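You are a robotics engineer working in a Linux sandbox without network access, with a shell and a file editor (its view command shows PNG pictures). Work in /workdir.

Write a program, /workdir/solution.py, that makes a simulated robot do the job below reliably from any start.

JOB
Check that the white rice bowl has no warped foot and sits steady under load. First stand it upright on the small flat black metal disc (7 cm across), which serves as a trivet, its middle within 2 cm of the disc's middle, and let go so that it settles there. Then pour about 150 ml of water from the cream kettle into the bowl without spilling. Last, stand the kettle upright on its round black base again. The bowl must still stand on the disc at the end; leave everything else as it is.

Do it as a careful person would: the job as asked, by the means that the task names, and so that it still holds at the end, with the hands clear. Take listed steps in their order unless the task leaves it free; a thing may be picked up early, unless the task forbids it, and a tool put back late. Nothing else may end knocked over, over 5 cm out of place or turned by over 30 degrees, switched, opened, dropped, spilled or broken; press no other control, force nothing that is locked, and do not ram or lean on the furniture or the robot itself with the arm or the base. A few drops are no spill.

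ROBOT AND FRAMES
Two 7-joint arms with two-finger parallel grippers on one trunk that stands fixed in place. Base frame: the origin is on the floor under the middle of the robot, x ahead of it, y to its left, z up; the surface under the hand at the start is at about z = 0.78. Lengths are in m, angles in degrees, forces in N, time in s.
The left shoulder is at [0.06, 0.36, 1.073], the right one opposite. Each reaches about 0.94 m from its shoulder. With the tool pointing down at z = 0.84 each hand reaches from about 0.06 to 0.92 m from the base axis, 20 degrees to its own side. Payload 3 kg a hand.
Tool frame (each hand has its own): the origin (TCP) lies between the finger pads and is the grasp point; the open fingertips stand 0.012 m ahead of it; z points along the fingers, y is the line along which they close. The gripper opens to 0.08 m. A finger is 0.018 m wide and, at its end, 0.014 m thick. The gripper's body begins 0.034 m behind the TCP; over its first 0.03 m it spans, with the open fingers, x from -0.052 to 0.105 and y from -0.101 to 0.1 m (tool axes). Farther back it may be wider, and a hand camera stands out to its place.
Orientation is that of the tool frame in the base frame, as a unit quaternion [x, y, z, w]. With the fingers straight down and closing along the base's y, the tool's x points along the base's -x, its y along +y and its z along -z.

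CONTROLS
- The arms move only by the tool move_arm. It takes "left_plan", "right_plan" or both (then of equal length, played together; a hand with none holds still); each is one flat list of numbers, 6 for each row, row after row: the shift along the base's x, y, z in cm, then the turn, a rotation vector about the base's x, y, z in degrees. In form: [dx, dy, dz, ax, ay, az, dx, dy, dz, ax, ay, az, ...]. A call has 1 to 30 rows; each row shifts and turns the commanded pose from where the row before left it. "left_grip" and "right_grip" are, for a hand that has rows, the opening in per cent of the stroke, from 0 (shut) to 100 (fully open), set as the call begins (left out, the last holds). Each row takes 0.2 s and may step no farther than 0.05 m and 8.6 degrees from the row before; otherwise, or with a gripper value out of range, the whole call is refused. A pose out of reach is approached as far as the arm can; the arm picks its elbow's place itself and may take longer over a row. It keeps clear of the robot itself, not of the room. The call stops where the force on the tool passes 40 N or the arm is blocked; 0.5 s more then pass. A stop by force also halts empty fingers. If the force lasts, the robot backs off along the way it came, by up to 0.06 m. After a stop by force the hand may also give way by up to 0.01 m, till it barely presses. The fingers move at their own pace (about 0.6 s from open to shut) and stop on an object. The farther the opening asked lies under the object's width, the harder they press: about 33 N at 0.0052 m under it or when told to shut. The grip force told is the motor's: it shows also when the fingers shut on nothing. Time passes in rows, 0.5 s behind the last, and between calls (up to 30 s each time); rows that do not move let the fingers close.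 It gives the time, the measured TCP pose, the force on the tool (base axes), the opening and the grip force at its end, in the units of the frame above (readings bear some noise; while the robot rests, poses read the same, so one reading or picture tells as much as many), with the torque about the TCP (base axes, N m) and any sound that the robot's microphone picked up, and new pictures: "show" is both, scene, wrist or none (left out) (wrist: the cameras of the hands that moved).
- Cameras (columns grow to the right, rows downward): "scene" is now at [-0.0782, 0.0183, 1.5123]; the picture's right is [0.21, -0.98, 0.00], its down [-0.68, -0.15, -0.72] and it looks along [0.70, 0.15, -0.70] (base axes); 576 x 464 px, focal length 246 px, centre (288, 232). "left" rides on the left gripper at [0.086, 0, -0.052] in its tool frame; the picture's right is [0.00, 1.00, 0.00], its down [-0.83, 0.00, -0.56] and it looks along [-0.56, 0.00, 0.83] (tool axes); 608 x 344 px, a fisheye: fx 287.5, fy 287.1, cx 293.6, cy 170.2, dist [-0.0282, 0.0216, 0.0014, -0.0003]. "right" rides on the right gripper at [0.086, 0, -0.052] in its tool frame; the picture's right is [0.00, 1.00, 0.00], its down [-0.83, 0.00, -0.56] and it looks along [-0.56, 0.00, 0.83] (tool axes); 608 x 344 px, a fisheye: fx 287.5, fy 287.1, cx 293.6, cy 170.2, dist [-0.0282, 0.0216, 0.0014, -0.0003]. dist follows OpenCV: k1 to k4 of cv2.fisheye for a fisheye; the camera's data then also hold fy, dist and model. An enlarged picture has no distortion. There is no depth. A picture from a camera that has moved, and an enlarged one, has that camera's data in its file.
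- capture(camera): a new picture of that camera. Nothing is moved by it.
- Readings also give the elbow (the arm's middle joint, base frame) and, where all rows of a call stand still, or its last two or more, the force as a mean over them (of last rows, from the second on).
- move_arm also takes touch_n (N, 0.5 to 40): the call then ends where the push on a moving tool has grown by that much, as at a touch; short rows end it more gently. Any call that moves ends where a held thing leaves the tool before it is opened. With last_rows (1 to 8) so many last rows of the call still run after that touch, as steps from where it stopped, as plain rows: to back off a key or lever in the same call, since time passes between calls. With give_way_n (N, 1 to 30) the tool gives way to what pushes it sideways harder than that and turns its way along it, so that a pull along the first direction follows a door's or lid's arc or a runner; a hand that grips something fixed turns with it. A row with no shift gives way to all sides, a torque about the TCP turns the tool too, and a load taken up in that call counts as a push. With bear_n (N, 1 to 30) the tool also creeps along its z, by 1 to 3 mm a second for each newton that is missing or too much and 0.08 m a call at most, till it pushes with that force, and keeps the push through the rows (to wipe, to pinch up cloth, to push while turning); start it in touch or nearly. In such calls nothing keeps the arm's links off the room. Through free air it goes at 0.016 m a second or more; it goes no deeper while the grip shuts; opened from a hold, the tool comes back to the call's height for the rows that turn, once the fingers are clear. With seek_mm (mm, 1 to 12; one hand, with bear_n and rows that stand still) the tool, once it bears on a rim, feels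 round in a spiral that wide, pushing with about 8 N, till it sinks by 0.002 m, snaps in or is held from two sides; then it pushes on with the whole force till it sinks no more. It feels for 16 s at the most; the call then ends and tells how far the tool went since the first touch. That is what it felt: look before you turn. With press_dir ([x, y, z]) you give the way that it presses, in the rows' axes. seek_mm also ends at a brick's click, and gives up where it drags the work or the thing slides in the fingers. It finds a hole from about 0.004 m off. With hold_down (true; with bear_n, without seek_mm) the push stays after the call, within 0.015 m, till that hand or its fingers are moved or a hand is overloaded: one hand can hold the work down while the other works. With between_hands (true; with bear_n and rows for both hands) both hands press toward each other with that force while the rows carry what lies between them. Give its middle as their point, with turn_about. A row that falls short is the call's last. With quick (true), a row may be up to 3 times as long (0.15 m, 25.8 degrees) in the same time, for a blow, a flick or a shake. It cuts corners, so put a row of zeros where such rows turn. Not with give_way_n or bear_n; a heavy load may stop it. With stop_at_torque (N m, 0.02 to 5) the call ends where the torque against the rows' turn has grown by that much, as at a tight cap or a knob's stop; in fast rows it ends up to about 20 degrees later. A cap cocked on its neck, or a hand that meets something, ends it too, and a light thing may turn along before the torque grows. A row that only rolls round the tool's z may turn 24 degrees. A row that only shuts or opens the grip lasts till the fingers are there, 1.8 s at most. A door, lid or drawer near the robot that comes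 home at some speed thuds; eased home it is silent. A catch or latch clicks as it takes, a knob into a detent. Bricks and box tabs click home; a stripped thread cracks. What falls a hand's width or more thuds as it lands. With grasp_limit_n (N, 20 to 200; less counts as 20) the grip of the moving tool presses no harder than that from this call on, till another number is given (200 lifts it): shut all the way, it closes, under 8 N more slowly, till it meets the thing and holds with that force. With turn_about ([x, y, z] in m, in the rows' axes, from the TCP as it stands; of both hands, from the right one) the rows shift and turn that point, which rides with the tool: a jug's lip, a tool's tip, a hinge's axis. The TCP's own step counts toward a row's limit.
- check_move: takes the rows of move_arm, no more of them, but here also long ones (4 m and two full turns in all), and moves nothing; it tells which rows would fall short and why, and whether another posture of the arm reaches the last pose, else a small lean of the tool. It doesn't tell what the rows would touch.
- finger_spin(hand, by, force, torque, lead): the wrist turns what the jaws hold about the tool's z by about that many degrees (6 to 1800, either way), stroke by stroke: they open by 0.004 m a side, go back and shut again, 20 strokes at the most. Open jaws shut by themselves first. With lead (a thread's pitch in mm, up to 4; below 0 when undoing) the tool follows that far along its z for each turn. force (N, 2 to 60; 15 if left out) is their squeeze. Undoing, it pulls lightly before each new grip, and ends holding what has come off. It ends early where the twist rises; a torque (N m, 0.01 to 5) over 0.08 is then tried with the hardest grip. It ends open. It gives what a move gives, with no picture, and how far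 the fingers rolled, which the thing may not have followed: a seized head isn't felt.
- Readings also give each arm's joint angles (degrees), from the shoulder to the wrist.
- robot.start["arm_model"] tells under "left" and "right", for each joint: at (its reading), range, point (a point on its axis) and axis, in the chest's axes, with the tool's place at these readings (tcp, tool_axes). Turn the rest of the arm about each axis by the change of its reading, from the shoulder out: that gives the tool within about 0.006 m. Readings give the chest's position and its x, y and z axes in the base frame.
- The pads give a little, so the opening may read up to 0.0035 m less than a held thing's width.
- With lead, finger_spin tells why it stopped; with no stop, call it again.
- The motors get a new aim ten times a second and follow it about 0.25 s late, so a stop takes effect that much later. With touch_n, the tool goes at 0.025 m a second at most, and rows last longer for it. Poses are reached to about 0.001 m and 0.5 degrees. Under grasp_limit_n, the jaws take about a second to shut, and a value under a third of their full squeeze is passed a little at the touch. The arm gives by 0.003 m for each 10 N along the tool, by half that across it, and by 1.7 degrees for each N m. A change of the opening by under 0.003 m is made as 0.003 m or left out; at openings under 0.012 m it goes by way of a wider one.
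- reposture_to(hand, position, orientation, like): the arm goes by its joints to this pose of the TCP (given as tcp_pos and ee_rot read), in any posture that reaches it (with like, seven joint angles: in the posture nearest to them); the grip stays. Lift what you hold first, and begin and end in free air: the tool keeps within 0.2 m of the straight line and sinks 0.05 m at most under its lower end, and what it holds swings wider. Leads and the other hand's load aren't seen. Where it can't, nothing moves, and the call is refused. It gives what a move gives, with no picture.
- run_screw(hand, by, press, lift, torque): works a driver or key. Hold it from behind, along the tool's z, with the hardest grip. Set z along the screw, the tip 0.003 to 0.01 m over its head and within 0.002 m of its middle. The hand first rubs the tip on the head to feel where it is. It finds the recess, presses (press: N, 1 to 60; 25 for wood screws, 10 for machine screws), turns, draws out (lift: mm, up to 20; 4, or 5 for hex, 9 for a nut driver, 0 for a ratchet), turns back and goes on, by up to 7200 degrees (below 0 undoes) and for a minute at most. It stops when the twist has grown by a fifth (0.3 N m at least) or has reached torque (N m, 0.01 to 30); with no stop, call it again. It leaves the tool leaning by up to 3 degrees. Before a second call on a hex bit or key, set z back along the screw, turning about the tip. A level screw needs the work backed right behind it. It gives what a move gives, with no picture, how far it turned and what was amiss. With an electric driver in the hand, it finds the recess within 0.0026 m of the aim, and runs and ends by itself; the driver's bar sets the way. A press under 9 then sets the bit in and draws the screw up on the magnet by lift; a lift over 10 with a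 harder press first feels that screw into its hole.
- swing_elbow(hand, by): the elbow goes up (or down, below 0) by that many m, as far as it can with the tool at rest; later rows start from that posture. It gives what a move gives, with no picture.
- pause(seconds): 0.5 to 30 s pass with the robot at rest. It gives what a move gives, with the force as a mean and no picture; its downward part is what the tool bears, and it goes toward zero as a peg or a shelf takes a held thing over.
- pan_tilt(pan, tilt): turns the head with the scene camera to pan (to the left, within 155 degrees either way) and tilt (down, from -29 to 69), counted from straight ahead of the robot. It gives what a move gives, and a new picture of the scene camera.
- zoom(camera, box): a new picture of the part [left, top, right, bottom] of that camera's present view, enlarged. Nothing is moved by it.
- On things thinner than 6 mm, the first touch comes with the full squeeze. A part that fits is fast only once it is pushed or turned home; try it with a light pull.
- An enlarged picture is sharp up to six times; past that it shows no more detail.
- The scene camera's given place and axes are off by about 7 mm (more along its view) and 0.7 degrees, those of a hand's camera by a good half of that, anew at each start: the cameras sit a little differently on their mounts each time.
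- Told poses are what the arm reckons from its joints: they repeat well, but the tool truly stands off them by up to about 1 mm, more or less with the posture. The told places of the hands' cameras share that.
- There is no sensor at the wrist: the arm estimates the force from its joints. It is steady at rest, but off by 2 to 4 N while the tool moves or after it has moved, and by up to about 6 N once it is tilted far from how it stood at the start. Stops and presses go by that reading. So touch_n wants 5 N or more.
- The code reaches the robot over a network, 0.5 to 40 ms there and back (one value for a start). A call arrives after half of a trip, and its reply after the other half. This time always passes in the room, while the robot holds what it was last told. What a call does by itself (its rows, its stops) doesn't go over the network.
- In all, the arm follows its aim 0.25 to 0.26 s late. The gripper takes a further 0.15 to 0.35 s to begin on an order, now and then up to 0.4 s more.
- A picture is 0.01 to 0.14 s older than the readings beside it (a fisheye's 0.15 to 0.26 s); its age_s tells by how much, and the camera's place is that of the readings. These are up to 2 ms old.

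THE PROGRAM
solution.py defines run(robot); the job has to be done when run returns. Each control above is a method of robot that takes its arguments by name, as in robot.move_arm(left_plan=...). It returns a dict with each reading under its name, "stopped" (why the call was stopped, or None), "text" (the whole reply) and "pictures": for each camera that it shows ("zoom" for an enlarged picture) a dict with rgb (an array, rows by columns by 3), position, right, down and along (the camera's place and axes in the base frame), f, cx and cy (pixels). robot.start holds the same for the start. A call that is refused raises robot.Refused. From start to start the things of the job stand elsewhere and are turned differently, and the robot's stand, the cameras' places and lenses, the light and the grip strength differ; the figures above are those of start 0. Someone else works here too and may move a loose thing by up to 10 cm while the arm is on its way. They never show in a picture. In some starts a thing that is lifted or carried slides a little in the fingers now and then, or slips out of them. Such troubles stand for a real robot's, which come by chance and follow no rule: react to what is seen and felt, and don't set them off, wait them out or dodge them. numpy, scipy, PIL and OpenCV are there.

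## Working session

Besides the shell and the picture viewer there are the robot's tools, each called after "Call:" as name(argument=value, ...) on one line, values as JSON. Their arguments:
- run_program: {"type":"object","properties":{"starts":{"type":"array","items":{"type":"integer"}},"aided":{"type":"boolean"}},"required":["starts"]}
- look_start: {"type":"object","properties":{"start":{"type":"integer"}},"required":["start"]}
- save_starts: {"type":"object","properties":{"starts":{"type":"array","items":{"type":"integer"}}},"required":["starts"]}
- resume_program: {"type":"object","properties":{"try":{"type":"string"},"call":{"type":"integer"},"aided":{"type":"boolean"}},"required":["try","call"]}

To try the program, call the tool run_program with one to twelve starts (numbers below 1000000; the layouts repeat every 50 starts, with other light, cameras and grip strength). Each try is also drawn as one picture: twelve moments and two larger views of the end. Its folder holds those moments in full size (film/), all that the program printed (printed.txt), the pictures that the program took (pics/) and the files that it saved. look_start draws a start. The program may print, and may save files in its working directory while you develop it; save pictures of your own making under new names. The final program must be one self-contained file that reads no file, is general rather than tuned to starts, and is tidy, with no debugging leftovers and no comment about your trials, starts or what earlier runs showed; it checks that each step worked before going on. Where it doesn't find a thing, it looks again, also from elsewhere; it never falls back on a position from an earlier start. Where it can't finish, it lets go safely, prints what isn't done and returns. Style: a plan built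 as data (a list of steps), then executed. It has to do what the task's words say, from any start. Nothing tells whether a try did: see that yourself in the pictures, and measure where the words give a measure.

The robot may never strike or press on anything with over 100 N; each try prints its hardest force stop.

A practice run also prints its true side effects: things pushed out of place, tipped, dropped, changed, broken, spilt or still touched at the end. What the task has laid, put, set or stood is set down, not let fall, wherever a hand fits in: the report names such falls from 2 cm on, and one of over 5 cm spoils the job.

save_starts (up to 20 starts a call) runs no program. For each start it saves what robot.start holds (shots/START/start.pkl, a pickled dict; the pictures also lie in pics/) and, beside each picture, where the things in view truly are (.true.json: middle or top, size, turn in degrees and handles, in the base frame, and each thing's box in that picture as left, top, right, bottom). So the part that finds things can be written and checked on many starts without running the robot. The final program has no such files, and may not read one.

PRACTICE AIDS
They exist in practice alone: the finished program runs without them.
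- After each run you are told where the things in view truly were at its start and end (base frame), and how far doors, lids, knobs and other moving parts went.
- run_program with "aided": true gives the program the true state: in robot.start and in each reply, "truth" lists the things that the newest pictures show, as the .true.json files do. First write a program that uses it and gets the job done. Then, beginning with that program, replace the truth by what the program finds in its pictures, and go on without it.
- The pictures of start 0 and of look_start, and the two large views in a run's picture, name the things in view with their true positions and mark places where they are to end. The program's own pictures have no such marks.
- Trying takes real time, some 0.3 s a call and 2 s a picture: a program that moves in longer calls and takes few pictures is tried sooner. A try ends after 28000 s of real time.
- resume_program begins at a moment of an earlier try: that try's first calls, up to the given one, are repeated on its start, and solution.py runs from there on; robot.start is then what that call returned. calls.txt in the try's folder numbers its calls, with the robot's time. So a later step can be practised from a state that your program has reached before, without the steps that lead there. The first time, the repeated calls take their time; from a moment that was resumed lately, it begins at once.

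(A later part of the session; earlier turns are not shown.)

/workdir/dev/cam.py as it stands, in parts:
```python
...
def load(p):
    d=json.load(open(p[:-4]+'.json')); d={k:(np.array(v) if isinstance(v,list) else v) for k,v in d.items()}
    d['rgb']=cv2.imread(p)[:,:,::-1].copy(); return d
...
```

```bash
cd /workdir && cat dev/plan2.py && cat dev/cam.py && cat dev/mont.py && cat dev/proto.py && cat dev/e6.py
```

```text
import sys,pickle,time; sys.path.insert(0,'/workdir/dev')
exec(open('/workdir/src/a_geometry.py').read()+open('/workdir/src/b_arm.py').read())
from layouts import layout
np.set_printoptions(precision=3,suppress=True,linewidth=200)
def home(h): return np.array([0.32,0.52*SIDE[h],1.28]),tool_axes(0,90,180)
def V(*a): return np.stack(np.broadcast_arrays(*a),-1)
def kettle(arm,q,K,D,obs,ket,bowl):
    s=SIDE[arm.hand]
    def trial(spout,ax,ay,az,ayaw,adip,vx,vy,vz,vyaw,py):
        hook=hook_pose(K,spout); pre=backed(hook,0.075)
        t=Trial(arm,q,len(spout)).through([(V(ax,ay,az),tool_axes(ayaw,adip)),raised(pre,0.15)],obs+[ket,bowl],steps=8)
        t.through([pre,hook],obs+[bowl],PALM,steps=2)
        up=raised(hook,0.06)
        t.through([backed(raised(hook,0.1),0.04)],obs[2:]+[bowl],PALM,steps=2)
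        t.through([(V(vx,vy,vz),tool_axes(vyaw,35)),pour_pose(D,py,40)],obs+[bowl],KETTLE_IN_HAND,steps=6)
        t.through([pour_pose(D,py,d) for d in (55,70,83,LAST_DIP)],obs,KETTLE_IN_HAND,steps=1)
        return t
    b=[(-50,50),(0.3,0.65),(-0.4,0.4),(1.1,1.35),(-100,100),(20,70),(0.35,0.7),(-0.35,0.4),(1.1,1.3),(-90,90),(-110,110)]
    x,sc=search(lambda *a:trial(*a).score(),b)
    t=trial(*x[:,None]); return sc,t.margin[0],x,np.degrees(t.tracks[3][-1,0]).round(),np.degrees(t.q[0]).round()
if __name__=='__main__':
  for s in map(int,sys.argv[1:]):
    st=pickle.load(open(f'/workdir/shots/{s}/start.pkl','rb')); L=layout(s); t0=time.time()
    arms={h:Arm(st,h) for h in HANDS}; q={h:arms[h].glide(np.radians(st[h+'_joint angles'])[None],home(h),10)[0][-1,0] for h in HANDS}
    out=[]
    for h,o in (HANDS,HANDS[::-1]):
        obs=list(KEEP_OUT)+[post(L['U'],0.16,1.22),cluster(arms[o].balls(q[o]))]
        out.append(kettle(arms[h],q[h],L['K'],L['D'],obs,post(L['K'],0.14,1.03),post(L['D'],0.066,0.865)))
    print(s,L['K'][:2],L['D'][:2],*['| %.3f sp %.0f py %.0f %s %s'%(o[1],o[2][0],o[2][-1],o[3].astype(int).tolist(),o[4].astype(int).tolist()) for o in out],'%.0fs'%(time.time()-t0),flush=True)
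import json, cv2, numpy as np
def load(p):
    d=json.load(open(p[:-4]+'.json')); d={k:(np.array(v) if isinstance(v,list) else v) for k,v in d.items()}
    d['rgb']=cv2.imread(p)[:,:,::-1].copy(); return d
def project(c,P):
    P=np.asarray(P,float)-c['position']
    x,y,z=P@c['right'],P@c['down'],P@c['along']
    if c.get('model')=='fisheye':
        r=np.hypot(x,y); th=np.arctan2(r,z); k=c['dist']; t2=th*th
        s=th*(1+t2*(k[0]+t2*(k[1]+t2*(k[2]+t2*k[3]))))/np.maximum(r,1e-9)
        return np.stack([c['cx']+c['f']*x*s,c['cy']+c['fy']*y*s],-1)
    return np.stack([c['cx']+c['f']*x/z,c['cy']+c.get('fy',c['f'])*y/z],-1)
def rays(c,uv):
    uv=np.asarray(uv,float)
    x=(uv[...,0]-c['cx'])/c['f']; y=(uv[...,1]-c['cy'])/c.get('fy',c['f'])
    if c.get('model')=='fisheye':
        rd=np.hypot(x,y); th=rd.copy(); k=c['dist']
        for _ in range(8):
            t2=th*th; th=rd/(1+t2*(k[0]+t2*(k[1]+t2*(k[2]+t2*k[3]))))
        s=np.sin(th)/np.maximum(rd,1e-9); x,y,z=x*s,y*s,np.cos(th)
    else: z=np.ones_like(x)
    d=x[...,None]*c['right']+y[...,None]*c['down']+z[...,None]*c['along']
    return d/np.linalg.norm(d,axis=-1,keepdims=True)
def onplane(c,uv,axis,val):
    d=rays(c,uv); t=(val-c['position'][axis])/d[...,axis]
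    return c['position']+d*t[...,None]
def rectify(c,o,u,v,nu,nv,res):
    U,V=np.meshgrid(np.arange(nu)*res,np.arange(nv)*res)
    P=np.array(o)+U[...,None]*np.array(u)+V[...,None]*np.array(v)
    m=project(c,P).astype(np.float32)
    return cv2.remap(c['rgb'],m[...,0],m[...,1],cv2.INTER_CUBIC)
def grid(im,res,x0,y0,sx,sy,step=0.01):
    im=im.copy(); n=int(round(step/res))
    ov=im.copy()
    for i in range(0,im.shape[1],n):
        cv2.line(ov,(i,0),(i,im.shape[0]),(255,0,0) if (i//n)%5==0 else (255,255,0),1)
        if (i//n)%2==0: cv2.putText(im,'%d'%round((x0+sx*i*res)*1000),(i+1,12),0,0.4,(255,0,0),1)
    for j in range(0,im.shape[0],n):
        cv2.line(ov,(0,j),(im.shape[1],j),(255,0,0) if (j//n)%5==0 else (255,255,0),1)
        cv2.putText(im,'%d'%round((y0+sy*j*res)*1000),(0,j-1),0,0.4,(255,0,0),1)
    return cv2.addWeighted(im,0.75,ov,0.25,0)
import sys, cv2, numpy as np
def mont(paths, out, cols=3, scale=1.0, labels=None):
    ims=[]
    for i,p in enumerate(paths):
        im=cv2.imread(p) if isinstance(p,str) else p
        if scale!=1: im=cv2.resize(im,None,fx=scale,fy=scale,interpolation=cv2.INTER_AREA if scale<1 else cv2.INTER_CUBIC)
        im=im.copy()
        if labels: cv2.putText(im,str(labels[i]),(5,20),0,0.6,(0,0,255),2)
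        ims.append(im)
    h=max(i.shape[0] for i in ims); w=max(i.shape[1] for i in ims)
    rows=(len(ims)+cols-1)//cols
    M=np.zeros((rows*h,cols*w,3),np.uint8)
    for k,im in enumerate(ims):
        r,c=divmod(k,cols); M[r*h:r*h+im.shape[0],c*w:c*w+im.shape[1]]=im
    cv2.imwrite(out,M)
if __name__=='__main__':
    out=sys.argv[1]; cols=int(sys.argv[2]); sc=float(sys.argv[3]); P=sys.argv[4:]
    mont(P,out,cols,sc,[p[-22:] for p in P])
np.set_printoptions(precision=3,suppress=True,linewidth=200)
LIP=np.array([0.039,0,0.1795])
def poses(keys,off=np.zeros(3)):
    R=tool_axes(keys[...,3],keys[...,4],keys[...,5]); return keys[...,:3]-R@off,R
class Bot:
    def __init__(s,robot):
        s.r=robot; s.T={}; s.upd(robot.start); s.arm={h:Arm(robot.start,h) for h in('left','right')}
    def upd(s,rep):
        if 'left_tcp_pos' in rep: s.s=rep
        for t in rep.get('truth',[]) or []: s.T[t['name']]=t
        if rep.get('stopped') and 'as was asked' not in rep['stopped']: print('STOP',rep['stopped'][:120])
        return rep
    def pose(s,h): return np.array(s.s[h+'_tcp_pos']),Rot.from_quat(s.s[h+'_ee_rot']).as_matrix()
    def q(s,h): return np.radians(s.s[h+'_joint angles'])
    def through(s,h,ps,Rs,v=0.03,w=6,grip=None,show=None,base=None,**k):
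        p0,R0=base or s.pose(h); rows=[]
        for p,R in zip(ps,Rs):
            d=p-p0; rv=Rot.from_matrix(R@R0.T).as_rotvec(degrees=True)
            n=int(max(1,np.ceil(np.linalg.norm(d)/v),np.ceil(np.linalg.norm(rv)/w)))
            rows+=[np.r_[d*100/n,rv/n]]*n; p0,R0=p,R
        return s.play(h,rows,grip,show,**k)
    def play(s,h,rows,grip=None,show=None,**k):
        for i in range(0,len(rows),30):
            a={h+'_plan':[float(x) for x in np.ravel(rows[i:i+30])]}
            if grip is not None: a[h+'_grip']=grip
            if show and i+30>=len(rows): a['show']=show
            rep=s.upd(s.r.move_arm(**a,**k))
            if rep['stopped']: break
        return rep
    def go(s,h,p,R=None,**k):
        rep=s.through(h,[np.array(p)],[s.pose(h)[1] if R is None else R],**k)
        e=np.linalg.norm(s.pose(h)[0]-p)
        if e>0.009: print('short by',round(e,3))
        return rep
    def grip(s,h,g,n=6,**k): return s.play(h,[np.zeros(6)]*n,grip=g,**k)
    def repost(s,h,p,R,q):
        s.upd(s.r.reposture_to(hand=h,position=[float(x) for x in p],orientation=[float(x) for x in Rot.from_matrix(R).as_quat()],like=[float(x) for x in np.degrees(q)]))
        print('repost',np.degrees(q).round(),s.s[h+'_joint angles'])
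def brief(b,h,tag):
    x=b.s; k=b.T['kettle']; R=b.pose(h)[1]
    print(tag,'t',x['t'],x[h+'_tcp_pos'],'dip %.1f'%np.degrees(np.arctan2(-R[2,2],R[2,0])),'F',x[h+'_ft_force'],'M',x[h+'_wrist_torque'],'op',x[h+'_opening'],x[h+'_gripper_force'],'| k',k['centre'],k['yaw'],'tilt',k['tilt'],k['handles'][0],{a:v for a,v in k.items() if a not in('name','centre','size','yaw','tilt','handles','foot_top_z','box')} or '')
def twist(b,h,K,az,by,dip,yaw0):
    t=np.linspace(0,1,int(abs(by)/4)+2); a=az+by*t
    ps=K+0.221*UP-0.013*heading(a); Rs=tool_axes(yaw0+by*t,dip+0*t,180+0*t)
    z=Rs[0][:,2]
    b.go(h,ps[0]+[0,0,0.05],Rs[0],grip=55); b.go(h,ps[0]+[0,0,0.003],Rs[0],v=0.012)
    b.grip(h,0,show='both'); brief(b,h,'knob')
    b.through(h,ps[1:]+[0,0,0.003],Rs[1:],show='scene'); brief(b,h,'twisted'); print(b.s[h+'_joint angles'],b.T['kettle lid']['now'])
    b.grip(h,55); b.go(h,b.pose(h)[0]+[0,0,0.05])
def plan_carry(A,K,az,B,U):
    yaw=az+180; R=tool_axes(yaw,0,0); g=K+0.145*UP+0.102*heading(az)
    qs=A.postures(g,R); C=[]
    for i in range(len(qs)):
        for py in (20,45,70,90):
            for vy in (-30,-10,10):
              for vz in (1.12,1.22):
                lip=g+R@LIP; P=np.array([B[0],B[1],0.92])-0.015*heading(py)
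                C.append((i,[[*lip,yaw,0,0],[*(lip+0.05*UP),yaw,0,0],[*(lip+0.09*UP-0.06*heading(yaw)),yaw,5,0],[0.68,K[1]+0.03,vz-0.1,vy,35,0],[P[0],P[1],1.0,py,38,0],[*P,py,55,0],[*P,py,85,0]]))
    keys=np.array([c[1] for c in C]).swapaxes(0,1); q0=qs[[c[0] for c in C]]
    ps,Rs=poses(between(keys,[1,2,8,12,4,4]),LIP); Q,miss=A.follow(q0,ps,Rs); Bl=A.balls(Q)
    gap=np.min([gap_to_post(Bl,U,0.16,1.22),gap_to_post(Bl,B,0.066,0.86),(Bl[0][...,2]-Bl[1]).min(-1)-0.80],0).min(0)
    jump=np.degrees(np.abs(np.diff(Q,axis=0)).max((0,2)))
    sc=np.min([gap,A.room(Q).min(0)/400,(30-jump)/300],0)-miss*20; i=np.argmax(sc)
    print('plan',len(C),sc[i],gap[i],A.room(Q).min(0)[i],jump[i],keys[:,i],np.degrees(Q[[0,10,22,-1],i]).round())
    return q0[i],keys[:,i],g,R
def margin(A,Q,miss,posts):
    Bl=A.balls(Q)
    parts=np.array([gap_to_post(Bl,*p).min(0) for p in posts]+[((Bl[0][...,2]-Bl[1]).min(-1)-0.77).min(0),A.room(Q).min(0)/400,(30-np.degrees(np.abs(np.diff(Q,axis=0)).max((0,2))))/300])
    return parts.min(0)-miss*20
def plan_bowl(b,B,D,posts):
    best=(-9,)
    for h in ('left','right'):
        A=b.arm[h]
        for yaw in (-60,-30,0,30,60):
            for roll in (90,-90):
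                R=tool_axes(yaw,70,roll); g=np.r_[B[:2],0.829]-0.0585*heading(yaw)
                qs=A.postures(g+0.1*UP,R,tries=30)
                if not len(qs): continue
                C=[(i,[[*(g+0.1*UP),yaw,70,roll],[*g,yaw,70,roll],[*(g+0.07*UP),yaw,70,roll],[*(p+0.05*UP),y2,70,roll],[*p,y2,70,roll],[*(p+0.1*UP),y2,70,roll]]) for i in range(len(qs)) for y2 in (yaw-60,yaw-30,yaw,yaw+30,yaw+60) for p in [np.r_[D[:2],0.846]-0.0585*heading(y2)]]
                keys=np.array([c[1] for c in C]).swapaxes(0,1); q0=qs[[c[0] for c in C]]
                Q,miss=A.follow(q0,*poses(between(keys,[3,2,8,2,3])))
                sc=np.minimum(margin(A,Q,miss,posts),0.04)-1e-4*np.abs(keys[-1,:,3]-yaw)-1e-4*abs(yaw)-0.004*np.abs(q0-b.q(h)).max(1)-0.01*(h=='right'); i=np.argmax(sc)
                if sc[i]>best[0]: best=(sc[i],h,q0[i],keys[:,i])
    print(best); return best[1:]
def plan_kettle(A,K,yaws,B,U):
  best=(-9,)
  posts=[(U,0.16,1.22),(B,0.066,0.86)]
  for yaw in yaws:
    R=tool_axes(yaw,0,0); g=K+0.145*UP-0.102*heading(yaw)
    qs=A.postures(g,R)
    if not len(qs): continue
    t=np.linspace(0,1,4)[1:,None]; pre=g-R[:,2]*0.075; hi=pre+[0,0,0.15]
    Q0,miss=A.follow(qs,np.r_[g+(pre-g)*t,pre+(hi-pre)*t][:,None],[R[None]]*6); Q0=np.r_[qs[None],Q0]
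    s0=margin(A,Q0,miss,posts); o=np.argsort(-s0)[:8]; qs=qs[o]; s0=s0[o]; Q0=Q0[:,o]
    C=[]; lip=g+R@LIP
    for i in range(len(qs)):
        for py in (-10,20,45,70,90):
            for vy in (-50,-30,-10,10):
              for vz in (1.05,1.15):
                P=np.array([B[0],B[1],0.92])-0.015*heading(py)
                C.append((i,[[*lip,yaw,0,0],[*(lip+0.05*UP),yaw,0,0],[*(lip+0.09*UP-0.06*heading(yaw)),yaw,5,0],[0.68,K[1]+0.03,vz,vy,35,0],[P[0],P[1],1.02,py,38,0],[*P,py,55,0],[*P,py,85,0]]))
    keys=np.array([c[1] for c in C]).swapaxes(0,1); idx=[c[0] for c in C]; q0=qs[idx]
    Q,miss=A.follow(q0,*poses(between(keys,[1,2,8,12,4,4]),LIP))
    sc=margin(A,Q,miss,posts); sc=np.minimum(np.minimum(sc,s0[idx]),0.04)+0.1*sc-1e-4*abs(yaw)+1e-4*keys[-1,:,3]; i=np.argmax(sc)
    if sc[i]>best[0]: best=(sc[i],yaw,Q0[-1,idx[i]],keys[:,i],g,R)
  print(best[:4]); return best[1:]
def look_from(b,h,target,yaw,dip,dist,roll=0):
    R=tool_axes(yaw,dip,roll); view=R@np.array([-0.56,0,0.83]); return target-view*dist-R@np.array([0.086,0,-0.052]),R
def run(robot):
    b=Bot(robot); h='right'; A=b.arm[h]
    K=np.array(b.T['kettle']['handles'][0])+[0,0.125,0]; K[2]=0.796
    B=np.array(b.T['rice bowl']['centre']); D=np.array(b.T['burner cap']['centre']); U=np.array(b.T['sponge']['centre'][:2])+[0.161,-0.26]
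    b.go('left',[0.42,0.52,1.25]); b.go(h,[0.40,-0.35,1.25])
    hb,q,keys=plan_bowl(b,B,D,[(U,0.16,1.22),(K,0.085,1.03)])
    ps,Rs=poses(keys)
    b.repost(hb,ps[0]+0.1*UP,Rs[0],q); b.go(hb,ps[1]-0.05*Rs[1][:,2],Rs[1],grip=50,show='wrist'); b.go(hb,ps[1],Rs[1],v=0.012,touch_n=8)
    b.grip(hb,0,show='both'); print('bowl grip',b.s[hb+'_opening'],b.s[hb+'_ft_force'],b.T['rice bowl'])
    b.go(hb,ps[2],Rs[2],show='both'); print('lifted',b.s[hb+'_opening'],b.s[hb+'_ft_force'],b.s[hb+'_wrist_torque'],b.T['rice bowl'])
    b.go(hb,ps[3],Rs[3],show='both'); print('over',b.s[hb+'_opening'],b.s[hb+'_ft_force'],b.T['rice bowl'],D)
    b.go(hb,ps[4]+0.01*UP,Rs[4]); b.go(hb,ps[4]-0.008*UP,Rs[4],v=0.002,touch_n=5,show='both'); print('down',b.s[hb+'_tcp_pos'],b.s[hb+'_ft_force'],b.T['rice bowl'])
    b.grip(hb,40); b.go(hb,ps[4]-0.05*Rs[4][:,2],Rs[4]); b.go(hb,ps[5]+0.1*UP,Rs[5],show='both'); print('placed',b.T['rice bowl'],b.T['burner cap'])
    b.go(hb,[0.42,0.55,1.3] if hb=='left' else [0.4,-0.35,1.25],tool_axes(0,90,180))
    B=np.array(b.T['rice bowl']['centre'])
    yaw,q0,keys,g,R=plan_kettle(A,K,(-45,-30,-15,0),B,U)
    b.go(h,[0.48,K[1]+0.05,1.2],tool_axes(0,90,180))
    dip=70 if K[0]<0.85 else 55
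    b.go(h,K+[-0.05,0,0.33],tool_axes(12,dip,180))
    by=yaw-90
    twist(b,h,K,-90,by/2,dip,12)
    az=(b.T['kettle']['yaw']%360)-360
    twist(b,h,K,az,by-90-az,dip,12)
    az=b.T['kettle']['yaw']; k=b.T['kettle']; K[:2]=(np.array(k['handles'][0])-0.125*heading(az))[:2]; print('K',K)
    yaw,q0,keys,g,R=plan_kettle(A,K,[az%360-180],B,U)
    pre=g-R[:,2]*0.075; hi=pre+[0,0,0.15]
    b.go(h,hi+[0,0,0.08]); b.repost(h,hi,R,q0)
    b.go(h,pre,R,grip=70,show='wrist'); b.go(h,g,R,v=0.012,touch_n=7,show='wrist'); brief(b,h,'at')
    b.grip(h,0,n=10,show='both',grasp_limit_n=20,give_way_n=6); brief(b,h,'shut')
    b.grip(h,0,n=2,grasp_limit_n=200)
    b.through(h,*poses(between(keys[:2],[8]),LIP),show='both'); brief(b,h,'lifted')
    b.through(h,*poses(between(keys[1:4],[4,10]),LIP),show='both'); brief(b,h,'via')
    b.through(h,*poses(between(keys[3:5],[16]),LIP),show='both'); brief(b,h,'over'); print(b.s[h+'_joint angles'])
```

```bash
cd /workdir && cat dev/layouts.py && python dev/mont.py /tmp/m.png 3 1.0 shots/{0,5,9,14,22,31}/pics/000_scene.png && python - <<'E'
import json
for t in json.load(open('/workdir/shots/5/pics/000_scene.true.json')) if isinstance(json.load(open('/workdir/shots/5/pics/000_scene.true.json')),list) else json.load(open('/workdir/shots/5/pics/000_scene.true.json')).items():
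    print(t)
E
```

```text
import json,numpy as np
def layout(s):
    T={}
    for c in ['scene','left','right']:
        for t in json.load(open(f'/workdir/shots/{s}/pics/000_{c}.true.json'))['things']: T[t['name']]=t
    sp=np.array(T['sponge']['centre'])
    K=np.array(T['kettle']['handles'][0])+[0,0.125,0]; K[2]=0.796
    return dict(K=K,U=sp[:2]+[0.161,-0.26],off=sp[:2]-[0.53,-0.3],B=np.array(T['rice bowl']['centre']),D=np.array(T['burner cap']['centre']),T=T)
('time_s', 0.0)
('things', [{'name': 'rice bowl', 'centre': [0.612, 0.222, 0.812], 'size': [0.132, 0.129, 0.063], 'yaw': 79.0, 'tilt': 0, 'foot_top_z': [0.78, 0.843], 'box': [178, 236, 218, 269]}, {'name': 'burner cap', 'centre': [0.433, 0.04, 0.788], 'size': [0.07, 0.07, 0.017], 'yaw': -162.0, 'tilt': 0, 'foot_top_z': [0.78, 0.797], 'box': [244, 289, 267, 311]}, {'name': 'kettle', 'centre': [0.84, -0.279, 0.894], 'size': [0.219, 0.156, 0.196], 'yaw': -90.0, 'tilt': 0, 'foot_top_z': [0.796, 0.992], 'handles': [[0.84, -0.373, 0.909]], 'box': [304, 162, 360, 221]}, {'name': 'kettle lid', 'centre': [0.841, -0.251, 0.995], 'handles': [[0.84, -0.235, 1.018]], 'moves': 'turns', 'axis': [1.0, 0.0, 0.0], 'pivot': [0.84, -0.31, 0.995], 'now': -0.0, 'shut_open': [0.0, 82.0], 'box': [313, 158, 345, 175]}, {'name': 'microwave power dial', 'centre': [0.64, 0.547, 0.974], 'handles': [[0.64, 0.547, 0.974]], 'moves': 'turns', 'axis': [1.0, 0.0, 0.0], 'pivot': [0.654, 0.547, 0.974], 'now': 180.0, 'shut_open': [0.0, 180.0], 'box': [70, 214, 88, 231]}, {'name': 'urn lid', 'centre': [0.741, -0.56, 1.187], 'size': [0.236, 0.236, 0.057], 'yaw': -90.0, 'tilt': 0, 'foot_top_z': [1.158, 1.215], 'handles': [[0.741, -0.56, 1.208]], 'box': [398, 111, 482, 142]}, {'name': 'kettle switch', 'centre': [0.743, -0.303, 0.818], 'handles': [[0.739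, -0.306, 0.822]], 'moves': 'turns', 'axis': [0.5, -0.87, 0.0], 'pivot': [0.777, -0.284, 0.818], 'now': -0.0, 'shut_open': [0.0, 14.0], 'box': [335, 214, 347, 222]}, {'name': 'sponge', 'centre': [0.58, -0.3, 0.795], 'corners': [[0.602, -0.247, 0.797], [0.541, -0.258, 0.797], [0.558, -0.353, 0.797], [0.619, -0.342, 0.793]], 'top_z': 0.81, 'box': [335, 242, 370, 265]}, {'name': 'urn tap lever', 'centre': [0.585, -0.56, 0.953], 'handles': [[0.585, -0.56, 0.966]], 'moves': 'turns', 'axis': [0.0, -1.0, 0.0], 'pivot': [0.585, -0.56, 0.928], 'now': 0.0, 'shut_open': [0.0, 60.0], 'box': [433, 205, 444, 219]}, {'name': 'microwave timer dial', 'centre': [0.64, 0.547, 0.877], 'handles': [[0.64, 0.547, 0.877]], 'moves': 'turns', 'axis': [1.0, 0.0, 0.0], 'pivot': [0.654, 0.547, 0.877], 'now': -0.0, 'shut_open': [0.0, 300.0], 'box': [87, 237, 103, 253]}, {'name': 'mug', 'centre': [0.763, 0.236, 0.828], 'size': [0.117, 0.078, 0.095], 'yaw': -80.0, 'tilt': 0, 'foot_top_z': [0.78, 0.875], 'handles': [[0.773, 0.185, 0.834]], 'box': [181, 208, 216, 239]}, {'name': 'urn heat dial', 'centre': [0.632, -0.5, 0.831], 'handles': [[0.634, -0.501, 0.831]], 'moves': 'turns', 'axis': [-0.88, 0.48, 0.0], 'pivot': [0.641, -0.505, 0.831], 'now': 180.0, 'shut_open': [180.0, 0.0], 'box': [399, 227, 408, 237]}, {'name': 'kettle base', 'centre': [0.84, -0.248, 0.791], 'size': [0.179, 0.179, 0.023], 'yaw': -90.0, 'tilt': 0, 'foot_top_z': [0.78, 0.803], 'box': [301, 201, 345, 226]}, {'name': 'urn', 'centre': [0.715, -0.56, 0.975], 'size': [0.311, 0.279, 0.391], 'yaw': -90.0, 'tilt': 0, 'foot_top_z': [0.78, 1.171], 'handles': [[0.741, -0.704, 1.116], [0.741, -0.416, 1.116]], 'box': [375, 124, 481, 241]}])
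```

View /tmp/m.png

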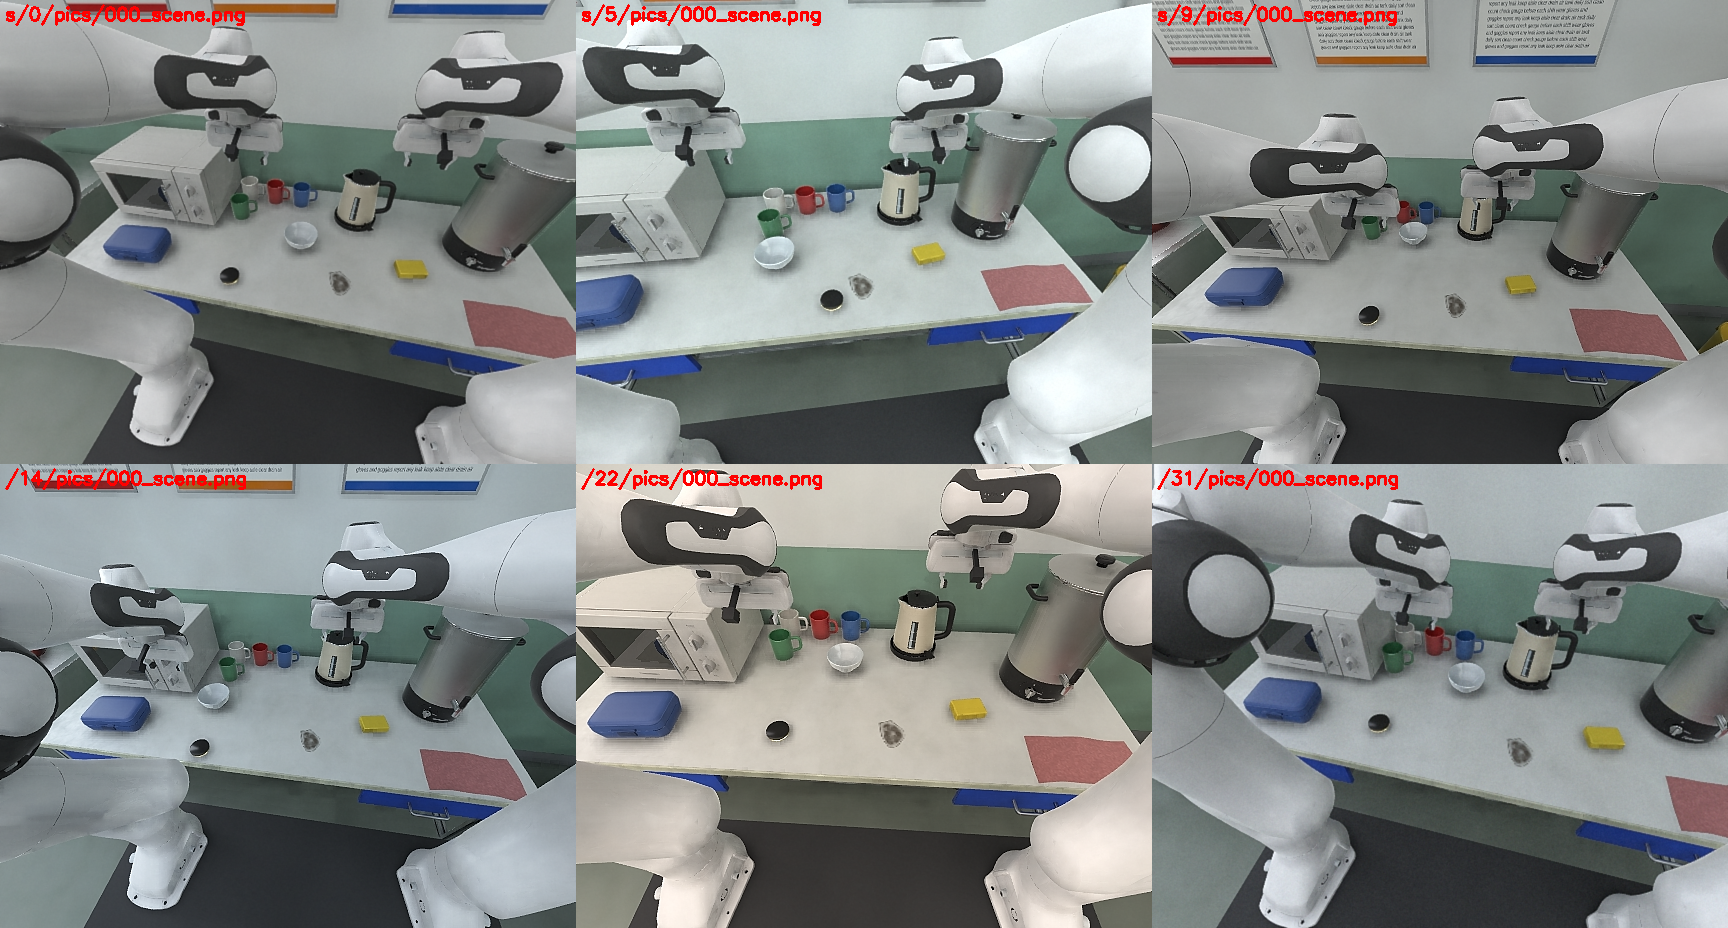

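```bash
cd /workdir && cat dev/e8.py dev/e9.py; cut -c1-260 runs/017_start3/printed.txt | head -40; ls runs/017_start3/pics | head -20; python - <<'E'
import cv2,glob
for p in sorted(glob.glob('/workdir/runs/017_start3/pics/*.png'))[-8:]: print(p,cv2.imread(p).shape)
E
tail -5 runs/017_start3/calls.txt | cut -c1-300
```

```text
import pickle,sys
sys.path.insert(0,'/workdir/dev')
from cam import project
def zoom_at(robot,cam,pic,P,half):
    uv=project(pic,P); h=half*pic['f']/np.linalg.norm(P-pic['position'])
    return robot.zoom(camera=cam,box=[int(uv[0]-h),int(uv[1]-h),int(uv[0]+h),int(uv[1]+h)])
def run(robot):
    if 'arm_model' not in robot.start:
        robot.start['arm_model']=pickle.load(open('/workdir/shots/3/start.pkl','rb'))['arm_model']
    b=Bot(robot); h='right'
    B=np.array([0.483,0.117,0.83])
    R=tool_axes(-90,80,180); R=tool_axes(-80,100,180)
    view=R@np.array([-0.56,0,0.83]); p=B+0.02*UP-view*0.42-R@np.array([0.086,0,-0.052])
    rep=b.go('left',p,R,show='wrist'); pic={k:(np.array(v) if isinstance(v,list) else v) for k,v in rep['pictures']['left'].items()}
    py=70; P=np.array([B[0],B[1],0.915])-0.025*heading(py)
    for dip in [76,78,80,82,83,84,85,86,87,88]:
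        P[2]=max(0.89,0.93-0.0015*(dip-50))
        b.through(h,*poses(np.array([[*P,py,dip,0]]),LIP),w=0.7,v=0.01)
        zoom_at(robot,'left',pic,B+0.03*UP,0.1)
        rep=b.upd(robot.pause(seconds=2))
        z=b.upd(zoom_at(robot,'left',pic,B+0.03*UP,0.1))
        print(dip,rep['right_ft_force'],rep['right_wrist_torque'],b.T['kettle']['tilt'],b.T['kettle']['foot_top_z'],b.T['kettle lid']['now'],{k:v for k,v in b.T['rice bowl'].items() if k not in('name','size','box','yaw')},rep.get('sound',''))
    pass
def run(robot):
    robot.start['arm_model']=pickle.load(open('/workdir/shots/3/start.pkl','rb'))['arm_model']
    b=Bot(robot); h='right'
    B=np.array([0.483,0.117,0.83])
    arr=lambda p:{k:(np.array(v) if isinstance(v,list) else v) for k,v in p.items()}
    sc=arr(robot.capture(camera='scene')['pictures']['scene'])
    py=70; P=np.array([B[0],B[1],0.89])-0.045*heading(py)
    def weigh(n):
        w=[]
        for i in range(n):
            b.through(h,*poses(np.array([[*(P+[0,-0.1,0.1]),py,50,0],[*(P+[0,-0.18,0.15]),py,40,0]]),LIP),w=3,v=0.02)
            w.append(b.upd(robot.pause(seconds=2))['right_mean force'][2])
        print('weigh',w,b.s['right_mean force'])
    weigh(6); zoom_at(robot,'scene',sc,B+0.02*UP,0.1)
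    b.through(h,*poses(np.array([[*P,py,60,0],[*P,py,79,0]]),LIP),w=2,v=0.02)
    for dip in np.arange(80,87.1,1):
        rep=b.through(h,*poses(np.array([[*P,py,dip,0]]),LIP),w=2,v=0.02); t0=rep['t']
        log=[rep['right_ft_force'][2]]
        for s in (0.5,0.5,0.5,0.5,1.5,1.5,2.5):
            rep=b.upd(robot.pause(seconds=s)); log.append(rep['right_mean force'][2])
        print(dip,np.round((np.array(log)-log[-1])*102),round(rep['t']-t0,1))
    robot.pause(seconds=4)
    b.through(h,*poses(np.array([[*P,py,60,0]]),LIP),w=3,v=0.02)
    weigh(4); zoom_at(robot,'scene',sc,B+0.02*UP,0.1)
    R=tool_axes(-80,122,180); view=R@np.array([-0.56,0,0.83]); b.go('left',B+0.02*UP-view*0.3-R@np.array([0.086,0,-0.052]),R); robot.pause(seconds=1); robot.zoom(camera='left',box=[208,85,380,257])
weigh [-15.53, -13.93, -14.05, -13.58, -12.66, -14.55] [-1.1, 0.83, -14.55]
80.0 [-33.  -6.  -6.  -5.  -4.  -4.  -1.   0.] 11.1
81.0 [-21. -14. -12. -11.  -8.  -6.  -2.   0.] 11.2
82.0 [-56. -15.  -8.  -6.  -4.  -1.  -2.   0.] 11.1
83.0 [-65. -16. -10.  -9.  -7.  -4.  -3.   0.] 11.2
84.0 [-45. -27. -20. -18. -14.  -9.  -5.   0.] 11.1
85.0 [242.  -4. -19. -13.  -8.  -5.  -2.   0.] 11.2
86.0 [-26.  -8.  -7.  -5.  -2.  -1.   1.   0.] 11.1
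87.0 [-17.  -3.  -1.   0.   0.   0.   0.   0.] 11.1
weigh [-11.8, -13.71, -11.53, -12.12] [-0.47, 1.64, -12.12]
106_zoom.json
106_zoom.png
107_scene.json
107_scene.png
123_zoom.json
123_zoom.png
209_zoom.json
209_zoom.png
213_zoom.json
213_zoom.png
/workdir/runs/017_start3/pics/106_zoom.png (608, 608, 3)
/workdir/runs/017_start3/pics/107_scene.png (464, 576, 3)
/workdir/runs/017_start3/pics/123_zoom.png (464, 576, 3)
/workdir/runs/017_start3/pics/209_zoom.png (464, 576, 3)
/workdir/runs/017_start3/pics/213_zoom.png (608, 608, 3)
171 293.0 s pause
172 293.0 s zoom
173 294.8 s move_arm
174 296.3 s pause
175 296.3 s zoom
```

```bash
cd /workdir && python dev/mont.py /tmp/m.png 3 1.0 shots/{0,5,9}/pics/000_left.png shots/{14,22,31}/pics/000_right.png; ls runs/009_start3/pics; cat runs/009_start3/pics/$(ls runs/009_start3/pics | grep json | head -1)
```

```text
000_left.json
000_left.png
000_right.json
000_right.png
000_scene.json
000_scene.png
005_left.json
005_left.png
008_left.json
008_left.png
008_scene.json
008_scene.png
009_left.json
009_left.png
009_scene.json
009_scene.png
010_left.json
010_left.png
010_scene.json
010_scene.png
012_left.json
012_left.png
012_scene.json
012_scene.png
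015_left.json
015_left.png
015_scene.json
015_scene.png
022_right.json
022_right.png
022_scene.json
022_scene.png
023_scene.json
023_scene.png
029_right.json
029_right.png
029_scene.json
029_scene.png
030_scene.json
030_scene.png
036_right.json
036_right.png
037_right.json
037_right.png
039_right.json
039_right.png
039_scene.json
039_scene.png
041_right.json
041_right.png
041_scene.json
041_scene.png
042_right.json
042_right.png
042_scene.json
042_scene.png
043_right.json
043_right.png
043_scene.json
043_scene.png
{"position": [0.4226, 0.2931, 1.1451], "right": [-0.0001, 1.0, -0.0009], "down": [0.827, 0.0005, 0.5623], "along": [0.5623, -0.0007, -0.827], "f": 287.5, "cx": 293.6, "cy": 170.2, "fy": 287.1, "dist": [-0.0282, 0.0216, 0.0014, -0.0003], "model": "fisheye", "age_s": 0.197}
```

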